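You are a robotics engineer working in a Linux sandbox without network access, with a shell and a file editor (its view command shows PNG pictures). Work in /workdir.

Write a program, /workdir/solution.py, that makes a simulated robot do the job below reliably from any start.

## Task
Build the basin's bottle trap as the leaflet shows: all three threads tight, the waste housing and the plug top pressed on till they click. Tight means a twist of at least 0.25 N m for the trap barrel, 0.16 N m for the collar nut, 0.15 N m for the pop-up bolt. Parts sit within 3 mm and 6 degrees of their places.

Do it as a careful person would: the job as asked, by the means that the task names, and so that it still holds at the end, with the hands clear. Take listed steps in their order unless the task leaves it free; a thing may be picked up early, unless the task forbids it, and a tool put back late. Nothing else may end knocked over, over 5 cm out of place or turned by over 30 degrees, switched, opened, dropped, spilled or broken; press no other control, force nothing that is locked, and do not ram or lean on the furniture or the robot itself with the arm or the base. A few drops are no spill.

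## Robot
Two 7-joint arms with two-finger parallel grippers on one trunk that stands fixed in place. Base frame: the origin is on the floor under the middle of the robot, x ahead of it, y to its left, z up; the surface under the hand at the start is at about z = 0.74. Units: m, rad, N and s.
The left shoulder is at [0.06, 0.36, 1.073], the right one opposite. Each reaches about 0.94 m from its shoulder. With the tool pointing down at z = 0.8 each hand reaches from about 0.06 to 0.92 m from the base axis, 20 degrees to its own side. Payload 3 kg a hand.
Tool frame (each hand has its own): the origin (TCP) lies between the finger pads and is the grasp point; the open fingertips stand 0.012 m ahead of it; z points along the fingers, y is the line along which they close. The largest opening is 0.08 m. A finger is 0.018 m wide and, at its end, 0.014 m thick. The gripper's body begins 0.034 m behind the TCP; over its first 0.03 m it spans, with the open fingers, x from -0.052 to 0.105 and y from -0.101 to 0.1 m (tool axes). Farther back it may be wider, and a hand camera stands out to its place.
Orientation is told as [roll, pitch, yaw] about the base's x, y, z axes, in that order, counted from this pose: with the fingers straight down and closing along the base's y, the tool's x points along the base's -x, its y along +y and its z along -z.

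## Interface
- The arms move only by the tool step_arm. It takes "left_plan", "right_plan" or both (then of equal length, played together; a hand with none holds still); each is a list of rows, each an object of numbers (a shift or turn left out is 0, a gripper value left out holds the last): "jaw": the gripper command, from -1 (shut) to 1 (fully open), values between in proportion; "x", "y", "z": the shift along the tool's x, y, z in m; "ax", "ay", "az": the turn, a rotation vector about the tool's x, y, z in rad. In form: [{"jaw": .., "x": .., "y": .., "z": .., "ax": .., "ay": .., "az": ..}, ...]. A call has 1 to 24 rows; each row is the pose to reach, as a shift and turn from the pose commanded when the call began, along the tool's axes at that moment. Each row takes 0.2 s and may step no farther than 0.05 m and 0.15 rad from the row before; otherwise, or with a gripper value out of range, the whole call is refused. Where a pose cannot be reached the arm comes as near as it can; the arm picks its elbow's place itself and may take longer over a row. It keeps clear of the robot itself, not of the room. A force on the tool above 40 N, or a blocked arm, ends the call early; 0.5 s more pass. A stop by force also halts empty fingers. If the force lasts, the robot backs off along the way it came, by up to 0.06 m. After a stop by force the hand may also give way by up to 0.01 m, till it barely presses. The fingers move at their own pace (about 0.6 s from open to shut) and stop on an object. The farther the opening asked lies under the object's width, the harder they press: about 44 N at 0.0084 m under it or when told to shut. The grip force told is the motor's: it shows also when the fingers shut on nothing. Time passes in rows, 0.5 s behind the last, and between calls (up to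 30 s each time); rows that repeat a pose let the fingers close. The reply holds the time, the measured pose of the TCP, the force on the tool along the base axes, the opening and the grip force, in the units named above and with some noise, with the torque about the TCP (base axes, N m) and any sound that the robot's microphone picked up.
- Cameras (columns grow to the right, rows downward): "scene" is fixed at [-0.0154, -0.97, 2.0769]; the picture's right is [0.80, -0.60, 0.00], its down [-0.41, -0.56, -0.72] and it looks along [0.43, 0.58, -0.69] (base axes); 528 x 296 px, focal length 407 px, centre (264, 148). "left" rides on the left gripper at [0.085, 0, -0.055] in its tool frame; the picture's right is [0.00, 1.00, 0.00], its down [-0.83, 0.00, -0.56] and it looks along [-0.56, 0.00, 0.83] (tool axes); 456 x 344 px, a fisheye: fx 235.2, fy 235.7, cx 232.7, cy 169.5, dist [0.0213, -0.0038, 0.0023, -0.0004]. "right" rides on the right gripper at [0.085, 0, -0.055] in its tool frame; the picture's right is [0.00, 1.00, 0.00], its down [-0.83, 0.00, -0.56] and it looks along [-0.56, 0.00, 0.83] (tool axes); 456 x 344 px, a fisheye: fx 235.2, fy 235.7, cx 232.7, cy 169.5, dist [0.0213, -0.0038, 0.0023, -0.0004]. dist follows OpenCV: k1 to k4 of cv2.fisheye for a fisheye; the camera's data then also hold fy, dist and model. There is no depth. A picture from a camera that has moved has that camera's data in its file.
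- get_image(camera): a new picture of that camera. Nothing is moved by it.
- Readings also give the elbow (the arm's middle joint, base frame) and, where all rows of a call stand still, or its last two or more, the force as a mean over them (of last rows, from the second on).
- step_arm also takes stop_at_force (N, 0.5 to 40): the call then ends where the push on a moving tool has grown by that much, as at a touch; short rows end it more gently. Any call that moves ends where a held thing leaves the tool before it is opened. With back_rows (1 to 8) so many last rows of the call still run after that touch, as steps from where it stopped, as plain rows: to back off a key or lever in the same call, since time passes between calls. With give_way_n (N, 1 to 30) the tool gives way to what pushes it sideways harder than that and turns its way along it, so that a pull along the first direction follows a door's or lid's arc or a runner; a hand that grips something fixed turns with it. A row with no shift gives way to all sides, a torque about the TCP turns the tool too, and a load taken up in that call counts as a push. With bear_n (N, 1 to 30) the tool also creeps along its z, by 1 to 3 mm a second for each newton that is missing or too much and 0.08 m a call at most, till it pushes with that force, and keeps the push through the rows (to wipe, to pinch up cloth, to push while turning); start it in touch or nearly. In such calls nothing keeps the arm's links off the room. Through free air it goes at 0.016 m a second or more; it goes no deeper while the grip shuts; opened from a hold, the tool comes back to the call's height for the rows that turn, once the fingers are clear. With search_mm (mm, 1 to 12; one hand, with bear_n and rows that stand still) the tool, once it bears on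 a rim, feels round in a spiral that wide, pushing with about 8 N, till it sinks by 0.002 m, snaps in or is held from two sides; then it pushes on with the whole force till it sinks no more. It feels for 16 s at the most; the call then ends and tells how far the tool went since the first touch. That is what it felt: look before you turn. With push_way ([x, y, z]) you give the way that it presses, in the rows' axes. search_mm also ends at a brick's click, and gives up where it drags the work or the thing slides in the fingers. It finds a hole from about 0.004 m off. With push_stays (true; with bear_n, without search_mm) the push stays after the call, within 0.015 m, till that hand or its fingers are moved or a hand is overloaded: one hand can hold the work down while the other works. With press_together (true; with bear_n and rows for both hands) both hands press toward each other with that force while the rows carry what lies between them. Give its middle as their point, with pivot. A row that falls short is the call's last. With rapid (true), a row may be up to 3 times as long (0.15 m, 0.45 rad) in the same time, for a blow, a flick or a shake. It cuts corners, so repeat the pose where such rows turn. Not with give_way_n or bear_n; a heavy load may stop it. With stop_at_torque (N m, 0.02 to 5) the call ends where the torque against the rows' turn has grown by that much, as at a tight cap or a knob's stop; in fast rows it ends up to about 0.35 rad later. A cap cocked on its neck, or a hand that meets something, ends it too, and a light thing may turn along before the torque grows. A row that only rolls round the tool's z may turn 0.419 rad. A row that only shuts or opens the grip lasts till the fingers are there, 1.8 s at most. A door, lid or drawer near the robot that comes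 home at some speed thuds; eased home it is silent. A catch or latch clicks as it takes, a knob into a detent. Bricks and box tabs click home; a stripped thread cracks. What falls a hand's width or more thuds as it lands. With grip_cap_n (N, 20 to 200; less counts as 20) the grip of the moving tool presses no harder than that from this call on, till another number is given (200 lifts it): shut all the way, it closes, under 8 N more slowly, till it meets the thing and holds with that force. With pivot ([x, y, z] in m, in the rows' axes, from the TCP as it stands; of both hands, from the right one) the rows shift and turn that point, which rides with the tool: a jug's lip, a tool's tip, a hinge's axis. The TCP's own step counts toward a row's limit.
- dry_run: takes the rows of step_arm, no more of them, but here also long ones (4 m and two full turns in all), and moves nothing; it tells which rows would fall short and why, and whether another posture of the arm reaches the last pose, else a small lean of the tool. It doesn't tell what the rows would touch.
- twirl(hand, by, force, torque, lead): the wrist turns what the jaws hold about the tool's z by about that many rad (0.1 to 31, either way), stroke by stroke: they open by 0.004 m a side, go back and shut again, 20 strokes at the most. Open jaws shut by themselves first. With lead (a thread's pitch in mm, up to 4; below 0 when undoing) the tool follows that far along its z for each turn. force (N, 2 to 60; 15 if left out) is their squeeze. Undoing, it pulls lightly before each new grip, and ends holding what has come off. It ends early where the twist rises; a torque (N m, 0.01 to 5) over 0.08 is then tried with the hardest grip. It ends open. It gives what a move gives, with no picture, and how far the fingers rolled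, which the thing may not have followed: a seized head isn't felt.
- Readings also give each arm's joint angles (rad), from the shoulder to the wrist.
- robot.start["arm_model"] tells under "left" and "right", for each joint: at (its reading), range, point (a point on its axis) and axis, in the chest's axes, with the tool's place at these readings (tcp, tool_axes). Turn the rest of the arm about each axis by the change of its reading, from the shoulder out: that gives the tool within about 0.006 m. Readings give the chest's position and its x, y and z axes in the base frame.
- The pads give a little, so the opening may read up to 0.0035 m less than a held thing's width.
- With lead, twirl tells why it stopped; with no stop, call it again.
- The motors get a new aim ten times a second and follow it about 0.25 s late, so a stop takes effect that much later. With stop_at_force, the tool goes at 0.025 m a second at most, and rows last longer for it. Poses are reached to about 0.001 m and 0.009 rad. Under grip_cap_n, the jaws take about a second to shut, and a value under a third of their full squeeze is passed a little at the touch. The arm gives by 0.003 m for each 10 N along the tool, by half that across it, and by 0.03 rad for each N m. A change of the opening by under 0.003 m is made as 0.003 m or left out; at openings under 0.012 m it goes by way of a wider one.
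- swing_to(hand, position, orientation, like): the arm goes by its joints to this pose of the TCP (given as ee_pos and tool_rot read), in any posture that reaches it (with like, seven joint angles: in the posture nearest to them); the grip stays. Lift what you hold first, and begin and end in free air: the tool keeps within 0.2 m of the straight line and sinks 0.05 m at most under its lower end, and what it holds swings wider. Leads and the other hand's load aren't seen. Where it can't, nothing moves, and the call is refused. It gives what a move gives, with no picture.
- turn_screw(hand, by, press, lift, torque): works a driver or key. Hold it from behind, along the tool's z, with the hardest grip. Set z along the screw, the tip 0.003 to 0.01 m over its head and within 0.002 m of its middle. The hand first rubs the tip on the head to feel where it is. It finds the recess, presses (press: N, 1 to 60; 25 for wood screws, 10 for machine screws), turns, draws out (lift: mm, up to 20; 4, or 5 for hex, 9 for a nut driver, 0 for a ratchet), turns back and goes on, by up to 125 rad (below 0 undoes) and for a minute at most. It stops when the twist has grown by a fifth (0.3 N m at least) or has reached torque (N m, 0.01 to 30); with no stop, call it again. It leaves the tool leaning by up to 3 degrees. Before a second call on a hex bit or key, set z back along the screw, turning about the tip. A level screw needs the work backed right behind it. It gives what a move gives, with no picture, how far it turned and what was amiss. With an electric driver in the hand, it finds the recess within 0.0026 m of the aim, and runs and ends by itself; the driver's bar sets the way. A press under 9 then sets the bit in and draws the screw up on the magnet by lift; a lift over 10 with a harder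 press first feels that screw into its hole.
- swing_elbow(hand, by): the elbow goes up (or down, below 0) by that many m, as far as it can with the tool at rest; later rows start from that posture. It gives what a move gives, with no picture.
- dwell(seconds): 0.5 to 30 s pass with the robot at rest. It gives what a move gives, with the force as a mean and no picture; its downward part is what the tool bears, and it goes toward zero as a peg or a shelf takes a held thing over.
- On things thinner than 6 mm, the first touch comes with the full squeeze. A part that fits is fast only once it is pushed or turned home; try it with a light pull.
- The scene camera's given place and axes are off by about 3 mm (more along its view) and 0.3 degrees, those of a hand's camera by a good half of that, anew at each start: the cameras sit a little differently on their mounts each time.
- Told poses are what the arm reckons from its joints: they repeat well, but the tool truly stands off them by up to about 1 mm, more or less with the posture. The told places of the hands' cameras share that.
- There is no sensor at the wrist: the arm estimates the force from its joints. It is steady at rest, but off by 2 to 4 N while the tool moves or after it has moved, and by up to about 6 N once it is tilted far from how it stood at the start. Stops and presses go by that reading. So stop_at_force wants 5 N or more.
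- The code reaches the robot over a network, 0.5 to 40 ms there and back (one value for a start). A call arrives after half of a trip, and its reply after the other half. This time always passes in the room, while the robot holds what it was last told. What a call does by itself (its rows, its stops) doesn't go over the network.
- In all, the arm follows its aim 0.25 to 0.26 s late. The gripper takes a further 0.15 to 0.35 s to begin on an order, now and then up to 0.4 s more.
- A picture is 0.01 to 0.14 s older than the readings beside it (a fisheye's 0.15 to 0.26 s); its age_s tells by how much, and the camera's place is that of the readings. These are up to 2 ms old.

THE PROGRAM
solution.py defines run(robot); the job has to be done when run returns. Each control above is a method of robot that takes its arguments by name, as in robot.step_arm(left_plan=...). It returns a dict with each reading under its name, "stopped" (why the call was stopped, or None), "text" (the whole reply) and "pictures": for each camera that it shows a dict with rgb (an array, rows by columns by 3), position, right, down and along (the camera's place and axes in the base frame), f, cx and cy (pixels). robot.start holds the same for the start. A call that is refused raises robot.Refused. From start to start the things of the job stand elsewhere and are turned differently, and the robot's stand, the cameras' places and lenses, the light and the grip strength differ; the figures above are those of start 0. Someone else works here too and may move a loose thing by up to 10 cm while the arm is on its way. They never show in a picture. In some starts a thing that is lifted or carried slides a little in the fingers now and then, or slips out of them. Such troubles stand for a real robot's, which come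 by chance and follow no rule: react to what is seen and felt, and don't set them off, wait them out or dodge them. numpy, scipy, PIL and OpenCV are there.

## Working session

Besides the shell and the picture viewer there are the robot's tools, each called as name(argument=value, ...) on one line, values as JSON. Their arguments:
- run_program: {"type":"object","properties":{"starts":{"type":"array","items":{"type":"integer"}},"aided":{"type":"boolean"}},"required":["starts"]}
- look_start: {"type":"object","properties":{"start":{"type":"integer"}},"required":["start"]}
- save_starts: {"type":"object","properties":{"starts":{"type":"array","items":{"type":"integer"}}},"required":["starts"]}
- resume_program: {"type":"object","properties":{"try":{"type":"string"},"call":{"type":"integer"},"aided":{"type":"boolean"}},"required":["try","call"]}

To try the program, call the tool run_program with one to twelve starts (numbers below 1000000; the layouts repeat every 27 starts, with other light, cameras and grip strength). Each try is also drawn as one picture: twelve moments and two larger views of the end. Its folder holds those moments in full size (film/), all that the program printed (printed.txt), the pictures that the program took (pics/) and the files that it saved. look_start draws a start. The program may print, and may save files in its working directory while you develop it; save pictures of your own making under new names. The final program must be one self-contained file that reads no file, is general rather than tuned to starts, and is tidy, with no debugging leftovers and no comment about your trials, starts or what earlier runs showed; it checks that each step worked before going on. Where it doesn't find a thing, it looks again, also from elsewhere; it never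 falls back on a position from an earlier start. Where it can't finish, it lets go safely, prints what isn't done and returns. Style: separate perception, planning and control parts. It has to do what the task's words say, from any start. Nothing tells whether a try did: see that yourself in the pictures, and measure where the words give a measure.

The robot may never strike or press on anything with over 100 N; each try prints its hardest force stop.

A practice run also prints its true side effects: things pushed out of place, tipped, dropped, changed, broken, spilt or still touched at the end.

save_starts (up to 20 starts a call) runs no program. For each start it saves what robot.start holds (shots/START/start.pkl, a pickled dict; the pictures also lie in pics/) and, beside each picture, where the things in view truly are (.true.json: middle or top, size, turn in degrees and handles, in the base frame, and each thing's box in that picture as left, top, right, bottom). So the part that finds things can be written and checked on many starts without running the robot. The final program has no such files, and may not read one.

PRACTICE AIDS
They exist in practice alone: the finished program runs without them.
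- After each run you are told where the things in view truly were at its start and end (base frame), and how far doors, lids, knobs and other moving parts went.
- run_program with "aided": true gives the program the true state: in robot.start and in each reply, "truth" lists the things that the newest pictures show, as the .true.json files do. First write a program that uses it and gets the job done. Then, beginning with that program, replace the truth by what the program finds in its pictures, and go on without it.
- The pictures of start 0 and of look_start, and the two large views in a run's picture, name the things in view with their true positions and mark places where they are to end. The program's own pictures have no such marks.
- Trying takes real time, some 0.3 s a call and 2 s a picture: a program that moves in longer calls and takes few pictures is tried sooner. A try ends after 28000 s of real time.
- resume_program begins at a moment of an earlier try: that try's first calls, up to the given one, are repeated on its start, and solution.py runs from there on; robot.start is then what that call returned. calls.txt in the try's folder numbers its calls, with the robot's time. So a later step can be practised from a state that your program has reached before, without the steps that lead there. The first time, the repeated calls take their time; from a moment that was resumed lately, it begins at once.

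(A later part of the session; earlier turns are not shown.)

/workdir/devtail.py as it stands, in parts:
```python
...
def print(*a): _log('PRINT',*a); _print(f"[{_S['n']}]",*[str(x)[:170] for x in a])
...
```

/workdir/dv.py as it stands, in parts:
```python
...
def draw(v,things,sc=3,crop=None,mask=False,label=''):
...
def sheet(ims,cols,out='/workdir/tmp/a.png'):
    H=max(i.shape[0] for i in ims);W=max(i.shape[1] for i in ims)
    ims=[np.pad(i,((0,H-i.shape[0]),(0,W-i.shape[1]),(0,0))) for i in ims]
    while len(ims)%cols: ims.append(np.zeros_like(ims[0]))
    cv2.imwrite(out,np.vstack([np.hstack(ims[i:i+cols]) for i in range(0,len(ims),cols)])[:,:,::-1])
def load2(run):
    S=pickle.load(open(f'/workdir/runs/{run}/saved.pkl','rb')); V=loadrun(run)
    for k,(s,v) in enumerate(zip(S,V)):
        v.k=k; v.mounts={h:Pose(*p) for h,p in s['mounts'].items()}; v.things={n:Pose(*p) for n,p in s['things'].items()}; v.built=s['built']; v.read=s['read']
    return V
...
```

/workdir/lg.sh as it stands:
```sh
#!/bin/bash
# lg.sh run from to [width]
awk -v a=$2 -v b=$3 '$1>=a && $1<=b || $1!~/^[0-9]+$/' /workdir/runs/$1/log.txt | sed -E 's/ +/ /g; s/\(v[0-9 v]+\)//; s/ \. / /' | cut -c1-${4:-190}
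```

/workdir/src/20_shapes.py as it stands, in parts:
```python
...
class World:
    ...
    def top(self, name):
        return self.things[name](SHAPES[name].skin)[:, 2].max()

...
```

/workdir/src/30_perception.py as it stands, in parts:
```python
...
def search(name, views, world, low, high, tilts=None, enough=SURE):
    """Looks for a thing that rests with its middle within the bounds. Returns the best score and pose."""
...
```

```bash
cd /workdir && for r in runs/036_*; do echo "== $r"; grep -n -B3 -E "left the tool|no longer held" $r/log.txt | grep -v PRINT | sed -E 's/ +/ /g' | cut -c1-140 | grep -E "STOPPED|grip|travel|put_on|set_down|lower|feel" | awk '{$1="";print}' ; grep -c thud $r/log.txt; done 2>&1 | head -120
```

```text
== runs/036_start0
 100 157 put_on left seal [24]
 101 157 travel left <762.9 84.1 845.6 t179.7 x119>
 103 160 STOPPED stopped in row 11 (left hand): the held thing left the tool; the commanded pose is now the measured one
 701 1034 put_on right flange [24]
 702 1034 travel right <740.5 68.2 975.7 t172.4 x179>
 704 1036 STOPPED stopped in row 4 (right hand): the held thing left the tool; the commanded pose is now the measured one
0
== runs/036_start1
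0
== runs/036_start10
 870 1232 travel left <729.1 -19.0 944.4 t179.8 x44>
 873 1237 travel left <723.7 -31.3 944.4 t179.8 x90>
 875 1240 STOPPED stopped in row 9 (left hand): the held thing left the tool; the commanded pose is now the measured one
 1636 grip right 0.05 30 -> None w0.0489 f27.4
 1640 STOPPED stopped in row 6 (right hand): the held thing left the tool; the commanded pose is now the measured one
 1704 grip right 0.05 30 -> None w0.0482 f26.9
 1707 STOPPED stopped in row 6 (right hand): the held thing left the tool; the commanded pose is now the measured one
 1769 grip right 0.05 30 -> None w0.0494 f26.8
 1780 STOPPED stopped in row 1 (right hand): the held thing left the tool; the commanded pose is now the measured one
 1913 grip right 0.05 30 -> None w0.0483 f26.7
 1916 STOPPED stopped in row 4 (right hand): the held thing left the tool; the commanded pose is now the measured one
 2312 put_on right flange [24]
 2312 travel right <742.1 -30.6 975.4 t179.7 x149>
 2314 STOPPED stopped in row 5 (right hand): the held thing left the tool; the commanded pose is now the measured one
 2398 put_on right bolt [24]
 2398 travel right <738.3 -35.5 1005.6 t114.2 x59>
 2400 STOPPED stopped in row 4 (right hand): the held thing left the tool; the commanded pose is now the measured one
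3
== runs/036_start11
0
== runs/036_start15
 65 110 set_down left [96]
 66 110 travel left <758.5 165.7 866.0 t152.2 x165>
 68 112 STOPPED stopped in row 5 (left hand): the held thing left the tool; the commanded pose is now the measured one
 180 278 feel left <808.5 241.0 782.2 t147.5 x-11> -> 0.0001904 at<808.6 241.0 782.0 t147.6 x-11> F[-1.8, -0.6, 3.6]
 181 280 grip left 0.04 200 -> None w0.0389 f40.0
 182 281 STOPPED stopped in row 6 (left hand): the held thing left the tool; the commanded pose is now the measured one
 763 1211 put_on right gasket [24]
 764 1211 travel right <787.4 -57.1 971.5 t179.8 x166>
 766 1215 STOPPED stopped in row 18 (right hand): the held thing left the tool; the commanded pose is now the measured one
1
== runs/036_start19
0
== runs/036_start2
0
== runs/036_start3
0
== runs/036_start4
 151 236 feel left <793.6 193.5 775.5 t173.3 x8> -> 0.0006367 at<793.6 193.9 776.0 t173.0 x7> F[-0.5, -0.8, 3.7]
 153 238 grip left 0.04 200 -> None w0.0388 f45.2
 154 240 STOPPED stopped in row 6 (left hand): the held thing left the tool; the commanded pose is now the measured one
 749 1117 put_on right flange [24]
 750 1117 travel right <740.7 -29.7 974.8 t179.9 x-119>
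 752 1119 STOPPED stopped in row 4 (right hand): the held thing left the tool; the commanded pose is now the measured one
0
== runs/036_start5
 652 1015 feel right <803.6 -335.2 764.3 t180.0 x135> -> 0.0005365 at<803.2 -335.5 764.2 t179.9 x135> F[-1.0, 1.7, 1.4]
 654 1018 grip right 0.059 200 -> None w0.0577 f41.9
 655 1020 STOPPED stopped in row 6 (right hand): the held thing left the tool; the commanded pose is now the measured one
1
== runs/036_start6
0
== runs/036_start8
0
```

```bash
cd /workdir && cat > tmp/tw.py <<'E'
import re,glob,numpy as np
for f in sorted(glob.glob('/workdir/runs/036_*/log.txt')):
    cur=None
    for l in open(f):
        w=l.split()
        if len(w)<3: continue
        if w[2]=='moment':
            m=re.search(r'-> (\S+) top(\S+) yaw(\S+)',l); v=tuple(map(float,m.groups()))
            if cur is None: base=v
            else: cur['r'].append(v)
        elif w[2]=='twist': cur=dict(name=w[3],n=w[0],r=[],g=[])
        elif w[2]=='grip' and cur is not None: cur['g'].append((len(cur['r']),w[-1]))
        elif w[2]=='release_trap' and cur is not None:
            r=np.array(cur['r']).reshape(-1,3)
            print(f.split('/')[-2][4:],cur['name'],cur['n'],len(r),cur['g'][:2])
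            s=slice(-22,None)
            print('  side',' '.join(f'{100*(base[0]-x):3.0f}' for x in r[s,0]))
            print('  top ',' '.join(f'{100*(x-base[1]):3.0f}' for x in r[s,1]))
            print('  yaw ',' '.join(f'{1000*(base[2]-x):3.0f}' for x in r[s,2]))
            cur=None
E
python tmp/tw.py
```

```text
start0 barrel 320 10 [(0, 'f27.3')]
  side  33  36  44  36  35  40  18  43  41  21
  top   37  37  37  22  19  26   4  37  30  -2
  yaw    8  10  14  13  12  16  11  17  15  10
start0 nut 569 10 [(0, 'f21.4')]
  side  51  32  13  39  24  12  47  25  44  45
  top   53  40  11  59  51  29  56  37  60  59
  yaw   12  10   5  11   8   6  10   4  12   7
start10 barrel 232 96 [(0, 'f23.6'), (12, 'f26.3')]
  side  -3  38  28  10  42  18   8  40  24  48  39  43  18  55  35  12  47  24   8  29  15  46
  top   13  43  39  21  58  23  27  36  29  55  39  35  24  56  42   5  45  19  11  24  17  30
  yaw    5  16  11   4  15  10   5  12   8  16  15  12   5  17   7   5  15   8   5  14   8  14
start10 barrel 405 96 [(0, 'f24.0'), (12, 'f23.3')]
  side  24  15  42  23   8  39  23   2  40  24   9  -7  32  22  50  29  13  43  31  -4  21   7
  top   37  25  49  47  28  58  34  22  56  43  31  20  47  34  66  34  18  47  48  23  45  24
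  yaw   13   9  16  14   6  15  11   4  17  10  10   8  14  10  15  12   9  16  11   6  16  10
start10 barrel 576 96 [(0, 'f25.0'), (12, 'f25.7')]
  side  49  35  15  47  30  15  40  23  57  48  23  11  57  39  16  44  24  15  35  21  28  25
  top   58  55  13  60  43  48  52  35  41  44  49  28  67  48  16  55  52  46  47  43  49  44
  yaw   16   9   5  14   9   7  12   8  14  13  11   4  16  11   4  16   8   6  12   7  13  11
start10 barrel 756 31 [(0, 'f23.7'), (11, 'f25.9')]
  side  23  44  16  56  36   8  38  21   6  43  25  17  48  43  51  32  32  46  46  18  42  38
  top   37  44  30  63  41  27  55  38  12  50  37  28  49  28  40  33  11  44  42  20  40  25
  yaw    7  14   7  14  10   4  14  10   4  14   9   3  13   9  13  11   7  15  10   4  14   8
start10 nut 1066 20 [(0, 'f23.5'), (12, 'f22.7')]
  side  32  10  14  37 -15  38  14 -15  20  18 -10  15  50  30  30  47  26  39  25  51
  top   53  33  45  56  17  57  33  18  51  39   9  47  50  23  32  59  41  28  24  55
  yaw   10   5   7   6   1   5   3  -5   5   3  -2   7  13   5   7  12   6   3   1   3
start10 nut 1397 10 [(0, 'f23.6')]
  side  69  46  20  58  45  97  58   5  54  55
  top   44  36  12  40  25  60  40  26  58  35
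  yaw   14   8   0  10   3   4   3  -1   7   2
start10 bolt 1843 88 [(0, 'f30.4'), (11, 'f31.3')]
  side  -7  -3   7  11  11  17   6  -3  10   4 -14  20  11   7  14   7   8  10   1   8  12   1
  top  -18   4  14   6  15  28  11  19  14   7   7  40  12   9  22  31  20  13   4  13  28  20
  yaw    0   2   6   5   5   9   7   4   9   9   5  11   8   7   9   8   8   9   7   8   9   3
start10 bolt 2001 16 [(0, 'f30.0'), (11, 'f30.2')]
  side  22  45  23  13  39  18  15  34  17  30  48  24  20  28  29  51
  top   16  21  20  18  25   4   0  27  18  24  21   9  22  25  24  10
  yaw    5  11   9   6  11   9   6  12   7   8   9   8   9  10   6   8
start11 barrel 246 96 [(0, 'f23.5'), (12, 'f23.1')]
  side -10  28  16  15  49  21  12  38  23  44  47  30  13  40  28   9  46  32  23  29  13  23
  top   32  67  45  37  63  43  28  50  39  57  76  56  38  61  50  35  63  46  45  53  34  51
  yaw    4  14   7   2  13   8   2  12   8  13  13   9   4  12   9   4  13   7   6  11   7  11
start11 barrel 415 96 [(0, 'f23.7'), (12, 'f22.7')]
  side  -8  13   5 -12  33  19  -6  27  10  -2  -2   1 -10  12 -14 -28  -0 -16 -33   9  -2 -19
  top   12  44  22  12  36  21  -4  41  27  12  31  29  16  33  26  10  42  33  11  41  18  -7
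  yaw    1  10   5  -1  11   5  -1   8   5  -1   3   6   1   8   5   0   8   3  -2   9   3  -2
start11 barrel 587 10 [(0, 'f23.5')]
  side  65  74  53  69  50  43  68  64  58  82
  top   52  70  51  75  63  40  70  59  30  70
  yaw    5  12   8  14  10   5  13  10   3  14
start15 barrel 331 41 [(0, 'f25.2'), (4, 'f26.5')]
  side  24   4   7  21   3  15   9   6   5  27  24  18  49  49  44  27  40  58  33  15  49  58
  top    2   7  13  10  12   3   2   6  12  63  38  20  51  52  25  19  49  46  26  20  46  51
  yaw    2   3   2   2   0   3   1   1   1  15  11   7  13  16  10   8  15  15  13   6  16  16
start15 nut 663 10 [(0, 'f24.4'), (7, 'f24.0')]
  side  48  19  35  29  15  22  32  76  47  37
  top   66  35  38  52  29  58  33  60  42  21
  yaw   14   5   5  11   3   7   3  14   9   5
start15 bolt 1119 16 [(0, 'f31.8'), (6, 'f30.9')]
  side  33  37  27  24  13  18  36  39  -0   5  44  34  17  28  35  28
  top    5  11  13  20  18   9   2  23   1  19  14  26   2  14  17   3
  yaw    0   2   3   3   3   1   0   3  -1  -4   3   0  -4   1   0  -4
start2 barrel 352 10 [(0, 'f37.0')]
  side  63  96  53  53  60  40  34  75  34  70
  top   75  85  47  57  69  49  45  79  36  56
  yaw   20  23  14  13  22  13  16  22  16  21
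start2 nut 635 10 [(0, 'f22.3')]
  side  46   7  42  23  27  48  40  26  58  36
  top   51  27  59  45  23  48  36  23  46  30
  yaw   10   9  13  12   3  12  10   5  11  10
start4 barrel 326 10 [(0, 'f29.0')]
  side  53  33  43  69  30  63  44  33  47  30
  top   25  17  44  24  15  47  21  33  26  23
  yaw   11   2  15   7   2  14   7   8  11   5
start4 nut 545 57 [(0, 'f22.8'), (12, 'f21.8')]
  side  42  33  18 -20  35  -6 -21  30  -7 -16  14   1  45  29  39   7  66  42  14  43  24  24
  top   48  51  44  21  51  31   9  61  27  29  46  34  51  57  34  30  60  45  19  52  36  33
  yaw   10  15  12   6  15   9   2  11   6   4   9   5  10  11  13   6  16   9   5  13   9   3
start4 bolt 1450 10 [(0, 'f31.0')]
  side  27  27  36  38  45  37  20  13  32  37
  top    5  -3  27   7  19  28  -2   9  19   2
  yaw    5   5   5   7   5   5   3  -2   5   3
start5 barrel 256 15 [(0, 'f26.6'), (12, 'f25.2')]
  side  41  25  37  18   4  58  38  22  50  41  48  44  39  17  44
  top   38  19  64  37  33  38  48  28  37  33  60  45  44  18  66
  yaw   10   4  13   8   3  14   6   6  10   6  13   8  11   5  17
start5 nut 485 25 [(0, 'f21.4'), (12, 'f20.7')]
  side  12  35  11  38  41  14  48  16 -13 -20  22   0   8  29  16  49  36  21  61  43  26  31
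  top   35  50  33  56  64  26  46  45  24  11  77  42  36  63  30  59  52  43  61  46  17   0
  yaw    5   9   5   9   7   3  11   5   1   1  15   7   5   8   3   6   5   2   9   4   0   2
start5 bolt 962 73 [(0, 'f28.5'), (11, 'f28.8')]
  side  12   9  18  11   8  18  19  14  26   8  12  16  13  14  24  21  27  27  34  36  24  31
  top  -16 -11 -27 -22 -14 -16 -27 -21   4 -16 -13  -5  -6  -6 -20  -8  -4   8   5  34 -15  13
  yaw   -2  -2  -4  -4  -2  -1  -2  -2  -4  -4  -4  -4  -2  -3  -3   0  -2   0   3   4   2   3
start6 barrel 237 10 [(0, 'f34.1')]
  side  53  69  42  38  49  45  57  45  27  61
  top   75  89  67  74  81  58  90  81  56  89
  yaw   20  23  12  12  20  14  20  22  14  25
start6 nut 467 20 [(0, 'f20.2'), (12, 'f20.6')]
  side  20  43  33  33  36   6 -18  33  25  -4  32  18  35  31  31  14  43  36  21  48
  top   24  43  46  21  60  34  21  48  30   6  48  37  36  12  47  28  56  46  29  40
  yaw    7   6  10   6  14   9   2  12   7   0   8   7   8   5  11   5  13   9   7  10
start6 bolt 894 10 [(0, 'f34.1')]
  side  14  18  23  22  31  39  32  56  51  43
  top   14  18  23   4  27  27   3  39  47  30
  yaw    3   4   5   4   5   6   5   8   8   4
start8 barrel 290 10 [(0, 'f27.6')]
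  side  61  28  22  63  47  67  77  57  61  56
  top   69  48  45  56  32  64  57  34  48  55
  yaw   20  10  10  15  12  16  14   8  17  15
start8 nut 536 10 [(0, 'f21.3')]
  side  19  59  36  34  42  27  57  47  21  71
  top   17  48  28  39  62  21  46  46  20  45
  yaw    4  17  11   8  11   6   9  11   6  11
```

```bash
cd /workdir && python - <<'E'
s=open('tmp/tw.py').read()
a=s.index("            print(f.split"); b=s.index("            cur=None\n",a)
s=s[:a]+'''            e=np.median([base[0]-r[:,0],r[:,1]-base[1],(base[2]-r[:,2])/0.03],axis=0); need=dict(barrel=.25,nut=.16,bolt=.15)[cur['name']]
            k=next((i for i in range(len(e)) if (e[max(i-7,0):i+1]>1.4*need).sum()>=3),None)
            if cur['name']=='bolt' or k is None or k>9: print(f.split('/')[-2][4:],cur['name'],cur['n'],k,' '.join(f'{100*x:.0f}' for x in e[:90]))
            else: print(f.split('/')[-2][4:],cur['name'],cur['n'],k)
'''+s[b:]
open('tmp/tw2.py','w').write(s)
E
python tmp/tw2.py; ./lg.sh 036_start10 1056 1200 150 | grep -v -E "^ ?[0-9]+ [0-9]+ (travel|_leave|swing|look_at|inspect|moment|push|=====) " | head -50
```

```text
start0 barrel 320 3
start0 nut 569 3
start10 barrel 232 6
start10 barrel 405 3
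start10 barrel 576 5
start10 barrel 756 4
start10 nut 1066 3
start10 nut 1397 3
start10 bolt 1843 81 1 -3 -7 0 0 -6 -3 -3 -4 0 -3 1 -7 2 -0 1 0 -7 -3 -8 0 -7 2 2 -6 -1 -12 -5 0 -10 -5 -6 -7 0 -9 -1 0 -6 -5 -3 -9 -5 0 -3 -9 -8 -2 -5 -9 -6 3 -3 -8 -5 -11 0 -0 3 1 -1 1 -1 0 1 -3 -1 -7 4 14 11 15 28 11 13 14 7 7 37 12 9 22 27 20 13 4 13 28 10
start10 bolt 2001 4 17 37 23 18 37 18 15 34 18 27 30 24 22 28 24 27
start11 barrel 246 6
start11 barrel 415 None 33 16 -3 38 27 2 34 10 8 32 10 7 33 23 7 33 17 -7 33 17 -2 30 10 0 23 20 0 21 17 -8 27 10 -7 27 10 0 23 10 7 30 20 -7 27 13 -7 33 13 -7 23 20 -3 23 17 0 27 17 -7 30 10 -3 20 20 7 30 17 0 23 17 -7 30 10 -7 7 17 3 33 17 -3 36 19 -4 27 17 -2 10 20 3 27 17 0
start11 barrel 587 2
start15 barrel 331 31 7 0 13 -1 5 10 10 7 11 13 3 3 5 4 5 15 10 7 3 7 7 7 10 3 10 3 6 5 50 37 20 49 52 33 27 49 50 33 20 49 53
start15 nut 663 3
start15 bolt 1119 None 5 11 13 20 13 9 2 23 -0 5 14 26 2 14 17 3
start2 barrel 352 2
start2 nut 635 2
start4 barrel 326 5
start4 nut 545 3
start4 bolt 1450 5 17 17 27 23 19 28 10 9 19 10
start5 barrel 256 5
start5 nut 485 2
start5 bolt 962 None 4 4 -7 -5 -3 -7 -7 -7 5 -12 -13 -3 0 -7 -5 0 -7 -5 -3 -13 -3 -3 -7 0 -7 -7 -7 -7 -7 -7 -6 -7 4 0 -7 -4 -10 -7 -13 -13 -10 -13 -13 1 -3 -10 -3 -7 0 -7 -7 -7 -7 -13 -13 -7 -3 -7 -7 4 -13 -13 -5 -6 -6 -10 0 -4 8 10 34 7 13
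start6 barrel 237 2
start6 nut 467 2
start6 bolt 894 5 14 18 23 13 27 27 17 39 47 30
start8 barrel 290 4
start8 nut 536 3
1057 1516 feel right <741.3 -29.4 879.4 t180.0 x-15> -> 0.0005913 at<741.6 -29.7 879.0 t179.7 x-15> F[0.8, -0.4, -1.4] 
1058 1517 hold_trap nut (1.035 left G<58.0 -0.0 37.2 t94.0 x180>w0.032 0 (1.022 right <0.0 0.0 22.5 t180.0 x-15> 1.963))
1059 1517 aim_at barrel  -> True <739.1 -30.1 795.0 t0.3 x108>TRUTH [0.734, -0.014, 0.831] t0 y110.0 
1062 1523 feel left <721.6 25.2 832.2 t94.0 x-72> -> 0.001091 at<721.9 25.3 833.2 t94.0 x-70> F[0.7, 1.1, 0.2] 
1065 1526 grip left 0.032 200 -> None w0.0314 f38.6 
1066 1527 twist nut (1.022 right <0.0 0.0 22.5 t180.0 x-15> 1.963) -0.4982
1067 1528 grip right 0.05 24 -> None w0.0489 f23.5 
1083 1550 grip right 0.05 24 -> None w0.0489 f22.7 
1091 1561 release_trap nut right (1.035 left G<58.0 -0.0 37.2 t94.0 x180>w0.032 0 (1.022 right <0.0 0.0 22.5 t180.0 x-15> 1.963))
1091 1561 let_go left 0.048 0.075
1095 1568 PRINT The nut is tight with a twist of 0.30 N m
1102 1577 fit_on_trap nut  -> (0.453 <739.4 -19.1 858.9 t7.8 x0>) mid[0.7391, -0.0177, 0.8693] TRUTH [0.738, -0.017, 0.87] t7 y17.0 
1110 1594 fit_on_trap nut  -> (0.4802 <739.3 -18.5 858.4 t7.5 x1>) mid[0.7391, -0.0171, 0.8688] TRUTH [0.738, -0.017, 0.87] t7 y17.0 
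1110 1594 PRINT While fitting the nut: the nut does not sit right on the trap
1110 1594 recover
1116 1602 fit_on_trap nut  -> (0.3881 <741.6 -20.4 859.4 t15.2 x2>) mid[0.7403, -0.0179, 0.8695] TRUTH [0.738, -0.017, 0.87] t7 y17.0 
1122 1611 fit_on_trap nut  -> (0.1928 <741.6 -18.8 868.4 t6.8 x-1>) mid[0.7417, -0.02, 0.8788] TRUTH [0.738, -0.017, 0.87] t7 y17.0 
1122 1611 turn_part nut 9.403
1126 1617 aim_at nut  -> False <741.6 -20.4 859.4 t15.2 x2>TRUTH [0.738, -0.017, 0.87] t7 y17.0 
1130 1622 feel right <741.6 -20.4 881.9 t180.0 x23> -> 0.0008045 at<741.9 -19.7 881.6 t180.0 x22> F[2.0, -0.2, -0.1] 
1132 1623 wind nut (0.4663 right <0.0 0.0 22.5 t180.0 x23> 4.32) 9.403
1133 1625 grip right 0.05 30 -> None w0.0491 f26.7 
1140 1636 grip right 0.05 30 -> None w0.0489 f27.4 
1142 1640 STOPPED stopped in row 6 (right hand): the held thing left the tool; the commanded pose is now the measured one
1142 1640 PRINT While fitting the nut: stopped in row 6 (right hand): the held thing left the tool; the commanded pose is now the measured one
1142 1640 recover
1142 1640 let_go right 0 0.04
1151 1648 fit_on_trap nut  -> (0.2676 <743.3 -33.3 856.9 t0.2 x-0>) mid[0.7434, -0.0333, 0.8674] TRUTH [0.748, -0.046, 0.87] t9 y-150.0 
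1159 1666 fit_on_trap nut  -> (0.4651 <747.3 -44.0 858.9 t10.4 x1>) mid[0.7483, -0.0456, 0.8692] TRUTH [0.748, -0.046, 0.87] t9 y-150.0 
1159 1666 turn_part nut 7.71
1164 1678 aim_at nut  -> False <747.3 -44.0 858.9 t10.4 x1>TRUTH [0.748, -0.046, 0.87] t9 y-150.0 
1166 1681 feel right <747.3 -44.0 881.4 t180.0 x-15> -> 0.0004813 at<747.3 -43.5 881.2 t179.9 x-15> F[0.6, 0.5, -0.6] 
1167 1682 wind nut (1.178 right <0.0 0.0 22.5 t180.0 x-15> 1.702) 7.71
1168 1683 grip right 0.05 30 -> None w0.0497 f26.6 
1176 1694 grip right 0.05 30 -> None w0.0496 f27.3 
1184 1704 grip right 0.05 30 -> None w0.0482 f26.9 
1186 1707 STOPPED stopped in row 6 (right hand): the held thing left the tool; the commanded pose is now the measured one
1186 1707 PRINT While fitting the nut: stopped in row 6 (right hand): the held thing left the tool; the commanded pose is now the measured one
1186 1707 recover
1186 1707 let_go right 0.0204 0.04
1195 1718 fit_on_trap nut  -> (0.4123 <749.6 -17.3 859.6 t9.4 x-1>) mid[0.7507, -0.0159, 0.87] TRUTH [0.75, -0.016, 0.87] t9 y121.0 
```

```bash
cd /workdir && ls runs/036_start10 | head -30; cat > tmp/t.py <<'E'
exec(open('/workdir/dv.py').read())
V=load2('036_start10'); ims=[]
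for v in V:
    n=int(v.name)
    if 1000<n<1125 or 1395<n<1420:
        print(n,{k:(t['centre'],t['tilt']) for k,t in v.raw.items() if k in('base','barrel','nut','washer','tube')})
        if 1040<n<1112: ims.append(draw(v,{},2,(np.array([.74,-.03,.82]),110),label=v.name))
sheet(ims[:8],4)
E
python tmp/t.py | cut -c1-230
```

```text
calls.txt
film
film.png
log.txt
pics
printed.txt
saved.pkl
solution.py
state1019.pkl
state1122.pkl
state115.pkl
state1159.pkl
state1203.pkl
state1253.pkl
state1294.pkl
state1336.pkl
state1379.pkl
state1419.pkl
state1471.pkl
state1500.pkl
state1596.pkl
state1621.pkl
state1659.pkl
state1693.pkl
state1823.pkl
state1981.pkl
state2033.pkl
state207.pkl
state382.pkl
state49.pkl
1012 {'tube': ([0.74, -0.03, 0.859], 0), 'washer': ([0.74, -0.03, 0.87], 180), 'barrel': ([0.733, -0.046, 0.831], 0), 'nut': ([0.74, -0.03, 0.867], 0), 'base': ([0.74, -0.03, 0.776], 0)}
1016 {'tube': ([0.74, -0.03, 0.859], 0), 'washer': ([0.74, -0.03, 0.87], 180), 'barrel': ([0.733, -0.046, 0.831], 0), 'nut': ([0.74, -0.03, 0.867], 0), 'base': ([0.74, -0.03, 0.776], 0)}
1019 {'tube': ([0.74, -0.03, 0.859], 0), 'washer': ([0.74, -0.03, 0.87], 180), 'barrel': ([0.733, -0.046, 0.831], 0), 'nut': ([0.74, -0.03, 0.867], 0), 'base': ([0.74, -0.03, 0.776], 0)}
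1023 {'tube': ([0.74, -0.03, 0.859], 0), 'washer': ([0.74, -0.03, 0.87], 180), 'barrel': ([0.733, -0.046, 0.831], 0), 'nut': ([0.74, -0.03, 0.867], 0), 'base': ([0.74, -0.03, 0.776], 0)}
1035 {'tube': ([0.739, -0.03, 0.859], 0), 'washer': ([0.74, -0.03, 0.87], 180), 'barrel': ([0.734, -0.014, 0.831], 0), 'nut': ([0.74, -0.03, 0.867], 0), 'base': ([0.74, -0.03, 0.776], 0)}
1039 {'tube': ([0.739, -0.03, 0.859], 0), 'washer': ([0.74, -0.03, 0.87], 180), 'barrel': ([0.734, -0.014, 0.831], 0), 'nut': ([0.74, -0.03, 0.867], 0), 'base': ([0.74, -0.03, 0.776], 0)}
1043 {'tube': ([0.739, -0.03, 0.859], 0), 'washer': ([0.74, -0.03, 0.87], 180), 'barrel': ([0.734, -0.014, 0.831], 0), 'nut': ([0.74, -0.03, 0.867], 0), 'base': ([0.74, -0.03, 0.776], 0)}
1054 {'tube': ([0.739, -0.03, 0.859], 0), 'washer': ([0.74, -0.03, 0.87], 180), 'barrel': ([0.734, -0.014, 0.831], 0), 'nut': ([0.74, -0.03, 0.867], 0), 'base': ([0.74, -0.03, 0.776], 0)}
1059 {'tube': ([0.739, -0.03, 0.859], 0), 'washer': ([0.74, -0.03, 0.87], 180), 'barrel': ([0.734, -0.014, 0.831], 0), 'nut': ([0.74, -0.03, 0.867], 0), 'base': ([0.74, -0.03, 0.776], 0)}
1096 {'tube': ([0.738, -0.018, 0.861], 7), 'washer': ([0.738, -0.016, 0.873], 173), 'barrel': ([0.734, -0.005, 0.831], 7), 'nut': ([0.738, -0.017, 0.87], 7), 'base': ([0.74, -0.028, 0.779], 7)}
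1102 {'tube': ([0.738, -0.018, 0.861], 7), 'washer': ([0.738, -0.016, 0.873], 173), 'barrel': ([0.734, -0.005, 0.831], 7), 'nut': ([0.738, -0.017, 0.87], 7), 'base': ([0.74, -0.028, 0.779], 7)}
1106 {'tube': ([0.738, -0.018, 0.861], 7), 'washer': ([0.738, -0.016, 0.873], 173), 'barrel': ([0.734, -0.005, 0.831], 7), 'nut': ([0.738, -0.017, 0.87], 7), 'base': ([0.74, -0.028, 0.779], 7)}
1110 {'tube': ([0.738, -0.018, 0.861], 7), 'washer': ([0.738, -0.016, 0.873], 173), 'barrel': ([0.734, -0.005, 0.831], 7), 'nut': ([0.738, -0.017, 0.87], 7), 'base': ([0.74, -0.028, 0.779], 7)}
1113 {'tube': ([0.738, -0.018, 0.861], 7), 'washer': ([0.738, -0.016, 0.873], 173), 'barrel': ([0.734, -0.005, 0.831], 7), 'nut': ([0.738, -0.017, 0.87], 7), 'base': ([0.74, -0.028, 0.779], 7)}
1116 {'tube': ([0.738, -0.018, 0.861], 7), 'washer': ([0.738, -0.016, 0.873], 173), 'barrel': ([0.734, -0.005, 0.831], 7), 'nut': ([0.738, -0.017, 0.87], 7), 'base': ([0.74, -0.028, 0.779], 7)}
1119 {'tube': ([0.738, -0.018, 0.861], 7), 'washer': ([0.738, -0.016, 0.873], 173), 'barrel': ([0.734, -0.005, 0.831], 7), 'nut': ([0.738, -0.017, 0.87], 7), 'base': ([0.74, -0.028, 0.779], 7)}
1122 {'tube': ([0.738, -0.018, 0.861], 7), 'washer': ([0.738, -0.016, 0.873], 173), 'barrel': ([0.734, -0.005, 0.831], 7), 'nut': ([0.738, -0.017, 0.87], 7), 'base': ([0.74, -0.028, 0.779], 7)}
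1413 {'tube': ([0.742, -0.031, 0.859], 0), 'washer': ([0.742, -0.03, 0.87], 180), 'barrel': ([0.733, -0.016, 0.831], 0), 'nut': ([0.742, -0.03, 0.867], 0), 'base': ([0.742, -0.03, 0.776], 0)}
1419 {'tube': ([0.742, -0.031, 0.859], 0), 'washer': ([0.742, -0.03, 0.87], 180), 'barrel': ([0.733, -0.016, 0.831], 0), 'nut': ([0.742, -0.03, 0.867], 0), 'base': ([0.742, -0.03, 0.776], 0)}
```

View /workdir/tmp/a.png

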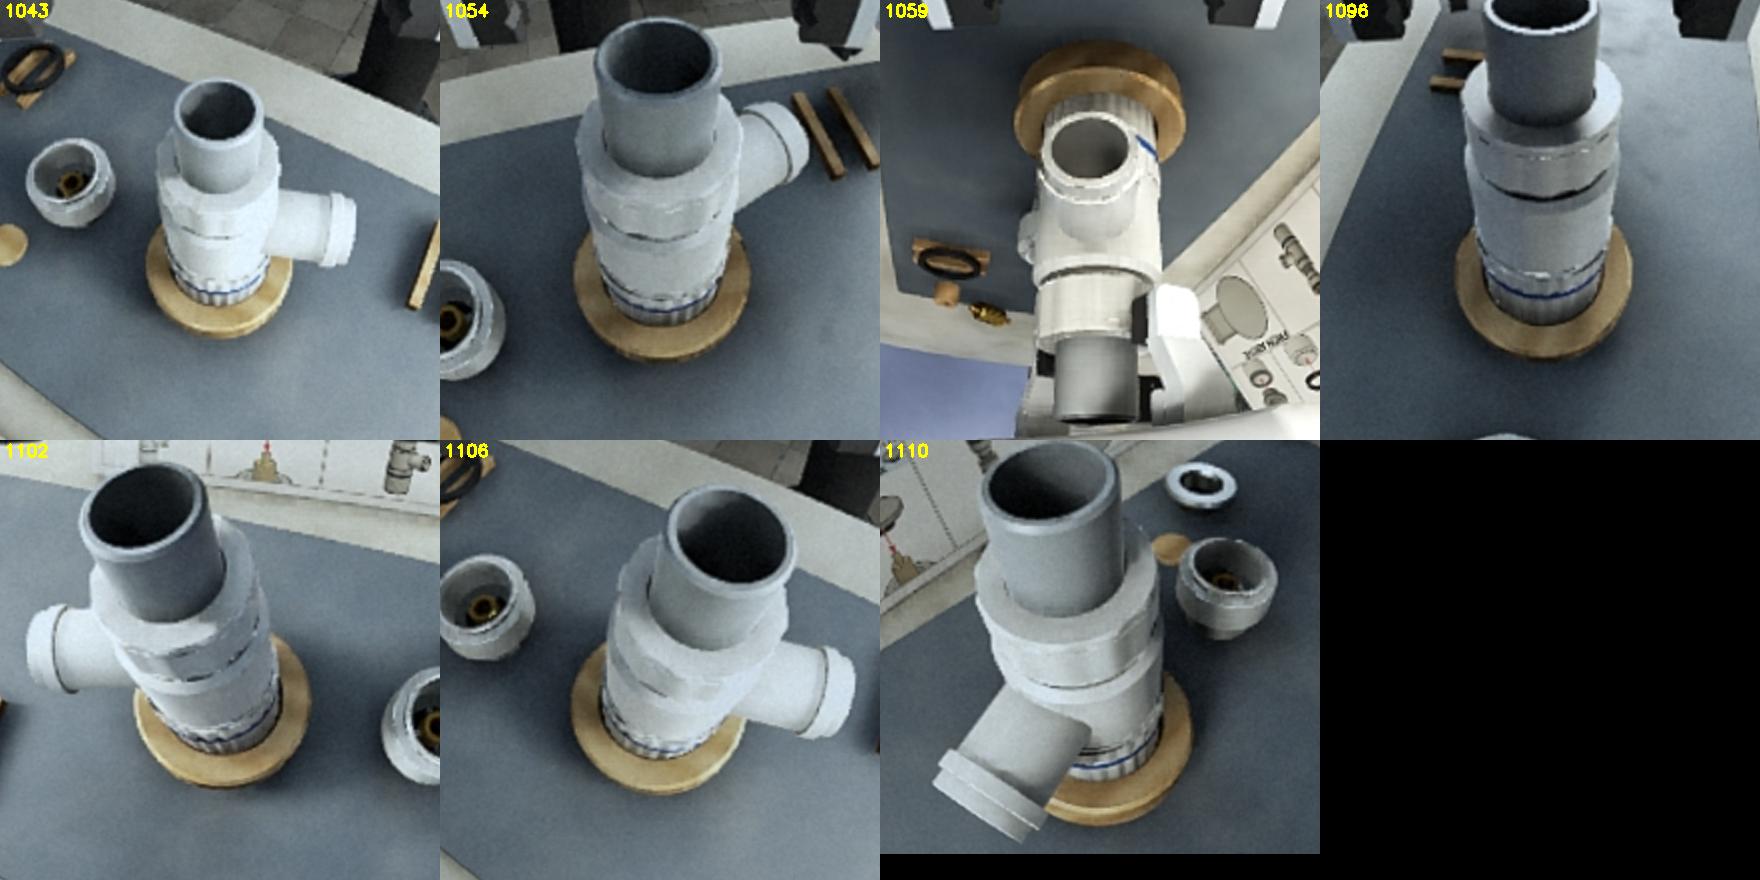

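```bash
cd /workdir && F='^ ?[0-9]+ [0-9]+ (travel|_leave|swing|look_at|inspect|moment|push|=====) '; ./lg.sh 036_start2 45 70 170 | grep -v -E "$F" | head -12; echo; ./lg.sh 036_start5 318 345 170 | grep -v -E "$F" | grep -v to_free_spot | head -24; echo;  ./lg.sh 036_start8 355 380 170 | grep -v -E "$F" | head -16
```

```text
 49 56 search seal  [0.5113, -0.4994] [0.9663, 0.4406] -> (0.6807 <671.6 104.6 755.2 t0.2 x0>) mid[0.6716, 0.1046, 0.7576] TRUTH [0.672, 0.105, 0.759] t0 y-90.0 
 49 56 search sieve  [0.5113, -0.4994] [0.9663, 0.4406] -> (0.601 <663.9 -69.3 748.9 t2.5 x-0>) mid[0.6644, -0.0682, 0.7778] TRUTH [0.666, -0.069, 0.777] t0 y59.0 
 49 56 search washer  [0.5113, -0.4994] [0.9663, 0.4406] -> (0.6736 <814.3 -39.8 746.0 t6.0 x0>) mid[0.8139, -0.0398, 0.7493] TRUTH [0.817, -0.04, 0.751] t0 y170.0 
 49 56 search bolt  [0.5113, -0.4994] [0.9663, 0.4406] -> (0.5746 <691.7 -365.3 756.8 t89.0 x-16>) mid[0.7205, -0.3738, 0.7573] TRUTH [0.723, -0.374, 0.759] t90 y70.0 
 49 56 search barrel  [0.5113, -0.4994] [0.9663, 0.4406] -> (0.5441 <610.2 304.9 775.8 t102.6 x-28>) mid[0.6083, 0.2662, 0.766] TRUTH [0.608, 0.266, 0.768] t102 y-28.0 cp
 49 56 search housing  [0.5113, -0.4994] [0.9663, 0.4406] -> (0.6642 <808.6 96.0 748.3 t1.0 x-0>) mid[0.8089, 0.096, 0.7692] TRUTH [0.811, 0.096, 0.769] t0 y107.0 cpu3
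 49 56 search nut  [0.5113, -0.4994] [0.9663, 0.4406] -> (0.7577 <603.5 -400.0 743.4 t11.5 x-0>) mid[0.6019, -0.4012, 0.7537] TRUTH [0.604, -0.402, 0.755] t11 y-91.0 cpu3
 49 56 search flange  [0.5113, -0.4994] [0.9663, 0.4406] -> (0.6321 <769.2 -278.2 746.7 t1.7 x-0>) mid[0.7691, -0.2784, 0.7562] TRUTH [0.771, -0.279, 0.757] t0 y0.0 cpu3
 49 56 search tube  [0.5113, -0.4994] [0.9663, 0.4406] -> (0.6023 <794.3 176.6 746.9 t1.6 x0>) mid[0.7954, 0.1757, 0.7958] TRUTH [0.797, 0.175, 0.797] t0 y73.0 cpu3
 49 56 search plug  [0.5113, -0.4994] [0.9663, 0.4406] -> (0.7075 <847.1 -384.4 747.2 t1.0 x0>) mid[0.8469, -0.3843, 0.7577] TRUTH [0.849, -0.385, 0.758] t0 y-70.0 
 49 56 to_trap washer -> None 
 49 56 move_aside washer

 322 527 fit_on_trap tube  -> (0.6649 <740.0 -31.6 809.6 t0.1 x0>) mid[0.7401, -0.0316, 0.8585] TRUTH [0.741, -0.031, 0.859] t0 y-178.0 
 322 527 to_trap washer () -> None 
 322 527 move_aside washer
 322 527 PRINT While fitting the washer: no hand has room there
 322 527 recover
 322 527 find washer [0.841, 0.2296, 0.7486]
 329 542 search washer  [0.711, 0.0996] [0.971, 0.3596] -> (0.7254 <842.3 228.5 747.7 t2.7 x-0>) mid[0.8425, 0.2285, 0.7511] TRUTH [0.843, 0.23, 0.751] t0 y159.0 
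 329 542 to_trap washer () -> Carry(0.7 left G<4.7 -16.6 15.2 t175.0 x-165>w0.0048) 
 333 549 refit washer <842.3 228.5 747.7 t2.7 x-165>  -> (0.7307 <843.0 229.0 747.7 t0.0 x-165>) mid[0.843, 0.229, 0.7511] TRUTH [0.843, 0.23, 0.751] t0 y159.0 
 336 550 refit washer <843.0 229.0 747.7 t0.0 x-165>  -> (0.7648 <843.0 229.2 747.7 t0.0 x-165>) mid[0.843, 0.2292, 0.7511] TRUTH [0.843, 0.23, 0.751] t0 y159.0 
 336 550 take left washer G<4.7 -16.6 15.2 t175.0 x-165>w0.0048
 339 556 feel left <834.1 244.0 762.9 t175.0 x30> -> 0.000302 at<834.1 244.3 763.0 t175.2 x30> F[0.0, 2.4, 0.2] 
 340 558 PRINT While fitting the washer: the left hand has shut to 0.0000 m, not to 0.0048 m
 340 558 recover
 340 558 let_go left 0 0.04
 342 560 find washer [0.843, 0.2292, 0.7511]

 358 559 refit washer <868.4 233.9 746.9 t19.9 x177>  -> (0.724 <870.8 233.9 746.5 t21.5 x177>) mid[0.872, 0.2339, 0.7496] TRUTH [0.872, 0.234, 0.75] t21 y95.0 
 358 559 to_trap washer () -> None 
 358 559 move_aside washer
 358 559 to_free_spot washer () -> Carry(3.7 left G<1.6 -17.3 17.4 t148.0 x180>w0.0048) 
 362 566 refit washer <870.8 233.9 746.5 t21.5 x180>  -> (0.7498 <870.6 233.7 746.9 t25.1 x180>) mid[0.872, 0.2339, 0.7499] TRUTH [0.872, 0.234, 0.75] t21 y95.0 
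 365 568 refit washer <870.6 233.7 746.9 t25.1 x180>  -> (0.7748 <870.6 234.2 746.3 t23.0 x180>) mid[0.8719, 0.2342, 0.7494] TRUTH [0.872, 0.234, 0.75] t21 y95.0 
 365 568 take left washer G<1.6 -17.3 17.4 t148.0 x180>w0.0048
 368 574 feel left <875.9 251.8 762.6 t170.9 x0> -> 0.0008302 at<875.4 252.0 762.0 t170.9 x0> F[-0.3, -1.4, 0.3] 
 370 576 grip left 0.0048 20 -> None w0.0026 f22.8 
 371 577 set_down left [96]
 372 577 fit_held washer <-7.9 17.3 15.6 t148.0 x180> v71 -> (0.629 <-4.6 17.2 12.1 t151.6 x180>) d[0.0033, -0.0001, -0.0035] a0.063 mid[0.8744, 0.2337, 0.7836] TRUTH [0.
 372 577 PRINT While fitting the washer: the washer cannot be put there as it is held
 372 577 recover
 372 577 set_down left
 373 577 fit_held washer <-4.6 17.2 12.1 t151.6 x180> v72 -> (0.6289 <-4.7 17.2 12.2 t151.7 x180>) d[-0.0001, 0.0001, 0.0] a0.001 mid[0.8743, 0.2337, 0.7835] TRUTH [0.872
 373 577 PRINT While fitting the washer: the washer cannot be put there as it is held
```

```bash
cd /workdir && grep -h -E "grip (left|right) 0.00(48|36|59) " runs/03[3-6]_*/log.txt | awk '{print $5,$(NF-1),$NF}' | sort | awk '{printf "%s %s %s | ", $1,$2,$3} END{print ""}'; F='^ ?[0-9]+ [0-9]+ (travel|_leave|swing|look_at|inspect|moment|push|=====) '; ./lg.sh 036_start5 342 375 170 | grep -v -E "$F" | head -12; echo; ./lg.sh 036_start2 50 110 170 | grep -v -E "$F" | head -24; grep -A12 -E "^ *340 " runs/036_start5/calls.txt | cut -c1-200 | head -5; sed -n 275,312p src/40_planning.py
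```

```text
0.0036 w0.0034 f22.7 | 0.0036 w0.0035 f18.4 | 0.0036 w0.0035 f21.4 | 0.0036 w0.0035 f22.0 | 0.0036 w0.0035 f22.3 | 0.0036 w0.0035 f23.1 | 0.0036 w0.0035 f29.7 | 0.0036 w0.0035 f42.0 | 0.0036 w0.0036 f19.0 | 0.0036 w0.0037 f22.9 | 0.0036 w0.0038 f19.3 | 0.0036 w0.0038 f20.2 | 0.0036 w0.0038 f20.5 | 0.0036 w0.0038 f21.0 | 0.0036 w0.0038 f30.4 | 0.0048 w0.0026 f22.8 | 0.0048 w0.0029 f20.8 | 0.0048 w0.0032 f20.1 | 0.0048 w0.0043 f18.6 | 0.0048 w0.0043 f19.7 | 0.0048 w0.0043 f22.5 | 0.0048 w0.0044 f17.8 | 0.0048 w0.0045 f22.0 | 0.0048 w0.0046 f18.7 | 0.0048 w0.0046 f21.1 | 0.0048 w0.0047 f18.5 | 0.0048 w0.0047 f19.2 | 0.0048 w0.0047 f21.3 | 0.0059 w0.0055 f40.2 | 0.0059 w0.0057 f21.2 | 0.0059 w0.0058 f20.5 | 0.0059 w0.0058 f20.7 | 0.0059 w0.0058 f21.8 | 0.0059 w0.0059 f17.8 | 0.0059 w0.0059 f20.1 | 0.0059 w0.006 f17.2 | 
 342 560 find washer [0.843, 0.2292, 0.7511]
 349 569 search washer  [0.713, 0.0992] [0.973, 0.3592] -> (0.7425 <809.7 224.1 747.8 t2.5 x0>) mid[0.8098, 0.2241, 0.7512] TRUTH [0.811, 0.225, 0.751] t0 y159.0 
 349 569 to_trap washer ((left <834.2 243.5 763.2 t177.5 x30>)) -> Carry(0.0 left G<15.0 -8.7 14.5 t180.0 x-120>w0.0048) 
 353 580 refit washer <809.7 224.1 747.8 t2.5 x164>  -> (0.7567 <810.7 224.1 747.7 t0.0 x164>) mid[0.8107, 0.2241, 0.7511] TRUTH [0.811, 0.225, 0.751] t0 y159.0 
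 356 581 refit washer <810.7 224.1 747.7 t0.0 x164>  -> (0.7634 <810.8 224.2 747.8 t0.0 x164>) mid[0.8108, 0.2242, 0.7511] TRUTH [0.811, 0.225, 0.751] t0 y159.0 
 356 581 take left washer G<15.0 -8.7 14.5 t180.0 x-120>w0.0048
 358 586 feel left <798.9 236.7 762.3 t180.0 x44> -> 0.0008409 at<798.6 236.2 762.9 t179.7 x44> F[1.1, 0.6, -0.4] 
 360 589 grip left 0.0048 20 -> None w0.0047 f21.3 
 361 591 put_on left washer [24]
 362 591 fit_held washer <-0.0 17.3 14.5 t180.0 x-120> v63 -> (0.399 <-0.4 16.9 14.2 t179.9 x-120>) d[-0.0004, -0.0004, -0.0003] a0.002 mid[0.8102, 0.2247, 0.7811] TRUTH 
 368 598 fit_held washer <-0.4 16.9 14.2 t179.9 x-120> v65 -> (0.383 <-0.3 16.9 14.4 t179.1 x-120>) d[0.0001, -0.0, 0.0002] a0.015 mid[0.7402, -0.031, 0.9331] TRUTH [0.74
 368 598 aim_at tube  ((washer <740.2 -33.2 929.1 t0.7 x-149>) (washer <740.2 -31.0 929.7 t0.9 x166>)) -> True <740.4 -31.3 809.9 t0.2 x0>TRUTH [0.741, -0.031, 0.859] t0 

 56 92 refit washer <814.3 -39.8 746.0 t6.0 x-5>  -> (0.6744 <815.7 -39.2 747.7 t0.0 x-5>) mid[0.8157, -0.0392, 0.751] TRUTH [0.817, -0.04, 0.751] t0 y170.0 
 56 92 to_free_spot washer () -> Carry(2.3 right G<8.2 -15.2 15.9 t170.0 x-150>w0.0048) 
 60 96 refit washer <815.7 -39.2 747.7 t0.0 x-5>  -> (0.6697 <815.7 -38.9 747.7 t0.0 x-5>) mid[0.8157, -0.0389, 0.7511] TRUTH [0.817, -0.04, 0.751] t0 y170.0 
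 63 98 refit washer <815.7 -38.9 747.7 t0.0 x-5>  -> (0.7214 <815.8 -38.9 747.7 t0.0 x-5>) mid[0.8158, -0.0389, 0.751] TRUTH [0.817, -0.04, 0.751] t0 y170.0 
 63 98 take right washer G<8.2 -15.2 15.9 t170.0 x-150>w0.0048
 65 102 feel right <822.7 -54.8 763.6 t170.0 x-155> -> 0.0003501 at<822.7 -54.9 763.9 t170.0 x-155> F[2.0, 0.8, 0.6] 
 66 104 PRINT While moving the washer aside: the right hand has shut to 0.0000 m, not to 0.0048 m
 66 104 recover
 66 104 let_go right 0 0.04
 68 106 find washer [0.8158, -0.0389, 0.751]
 75 114 search washer  [0.6858, -0.1689] [0.9458, 0.0911] -> (0.6726 <807.9 -4.1 745.4 t8.0 x0>) mid[0.8077, -0.0045, 0.7487] TRUTH [0.809, -0.004, 0.751] t0 y170.0 
 75 114 move_aside washer
 82 124 refit washer <807.9 -4.1 745.4 t8.0 x65>  -> (0.6921 <807.7 -3.3 747.7 t0.0 x65>) mid[0.8077, -0.0033, 0.751] TRUTH [0.809, -0.004, 0.751] t0 y170.0 
 82 124 to_free_spot washer ((right <822.6 -55.0 763.5 t170.0 x-155>)) -> Carry(5.3 right G<-5.2 -16.5 16.4 t165.0 x165>w0.0048) 
 86 129 refit washer <807.7 -3.3 747.7 t0.0 x65>  -> (0.6658 <807.8 -3.3 747.7 t0.0 x65>) mid[0.8078, -0.0033, 0.7511] TRUTH [0.809, -0.004, 0.751] t0 y170.0 
 89 131 refit washer <807.8 -3.3 747.7 t0.0 x65>  -> (0.6354 <807.3 -3.2 747.7 t0.0 x65>) mid[0.8073, -0.0032, 0.751] TRUTH [0.809, -0.004, 0.751] t0 y170.0 
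 89 131 take right washer G<-5.2 -16.5 16.4 t165.0 x165>w0.0048
 93 137 feel right <820.1 -14.8 764.1 t165.0 x-130> -> 0.0006043 at<819.8 -14.4 764.3 t164.8 x-130> F[1.9, 1.7, 0.7] 
 95 140 grip right 0.0048 20 -> None w0.0043 f18.6 
 96 142 set_down right [96]
 97 142 fit_held washer <3.5 17.3 16.1 t165.0 x164> v24 -> (0.3623 <3.3 17.5 15.7 t165.6 x165>) d[-0.0002, 0.0002, -0.0003] a0.010 mid[0.8078, -0.0035, 0.7822] TRUTH [0.8
 100 147 fit_held washer <3.3 17.5 15.7 t165.6 x165> v25 -> (0.3774 <3.3 17.6 15.7 t165.5 x165>) d[0.0001, 0.0, 0.0] a0.001 mid[0.7385, -0.179, 0.781] TRUTH [0.74, -0.179
 102 152 feel right <751.3 -192.3 757.8 t165.5 x-135> 0.003 -> 0.006146 at<751.2 -191.8 763.9 t165.4 x-135> F[1.7, 0.3, 0.4] 
 102 152 let_go right 0.0125
340 557.8 s step_arm
341 558.5 s step_arm
342 560.3 s step_arm
343 561.9 s step_arm
344 561.9 s dry_run
        radii = np.full(points.shape[1], 0.068)
        room = np.minimum(*self.room(world, points, radii))
        return np.where(room < 0, np.inf, strain + 100 * self.easel_depth(world, points, radii))

    def costs(self, world, hand, ways, opening, near=(), other_hand=None, slack=0.0):
        """The cost of each way, a list of tool poses of which the first and the last have to be in reach."""
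        cost, alive = np.zeros(len(ways)), np.arange(len(ways))
        shoulder = self.arms[hand].shoulder
        cost[[np.linalg.norm(way[0].backed(0.207).t - shoulder) > 0.815 for way in ways]] = np.inf
        for k in range(len(ways[0]) if ways else 0):
            alive = np.flatnonzero(np.isfinite(cost))
            if len(alive):
                tight, wide, easel = self.hand_room(world, [ways[i][k] for i in alive], opening, near, other_hand)
                here = 3 * np.maximum(1 - wide / 0.014, 0) ** 2 + 80 * easel - 500 * np.minimum(tight, 0)
                here[(np.minimum(tight, wide) < -slack) | (easel > 0.075)] = np.inf
                cost[alive] = np.maximum(cost[alive], here)
        for k in {0, len(ways[0]) - 1} if ways else ():
            alive = np.flatnonzero(np.isfinite(cost))
            if len(alive):
                cost[alive] += self.arm_costs(world, hand, [ways[i][k] for i in alive]) / 2
        return cost

    def pick_costs(self, world, hand, name, grasps):
        """The cost of going in to each grasp and of lifting the part with it."""
        pose, cost = world.things[name], np.full(len(grasps), np.inf)
        tools = [pose @ grasp.tool for grasp in grasps]
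        for opening in {grasp.opening for grasp in grasps}:
            chosen = [i for i, g in enumerate(grasps) if g.opening == opening and tools[i].axis[2] < -0.55]
            ways = [[tools[i], tools[i].shifted(0.03 * Z), tools[i].backed(0.02), tools[i].backed(HOVER)] for i in chosen]
            near = [name, *world.built] if name in world.built else [name]
            cost[chosen] = self.costs(world.changed(**{name: None}), hand, ways, opening, near)
            own = [i for i in chosen if np.isfinite(cost[i])]
            if own:
                alone = world.changed(**dict.fromkeys(set(world.things) - {name}))
                cost[own] += np.where(self.hand_room(alone, [tools[i] for i in own], opening, near)[0] < 0, np.inf, 0)
        return cost + [grasp.cost + 0.6 * between(tool.axis, -Z) for grasp, tool in zip(grasps, tools)]

    def put_costs(self, world, hand, name, grasp, targets, slack=0.0):
```

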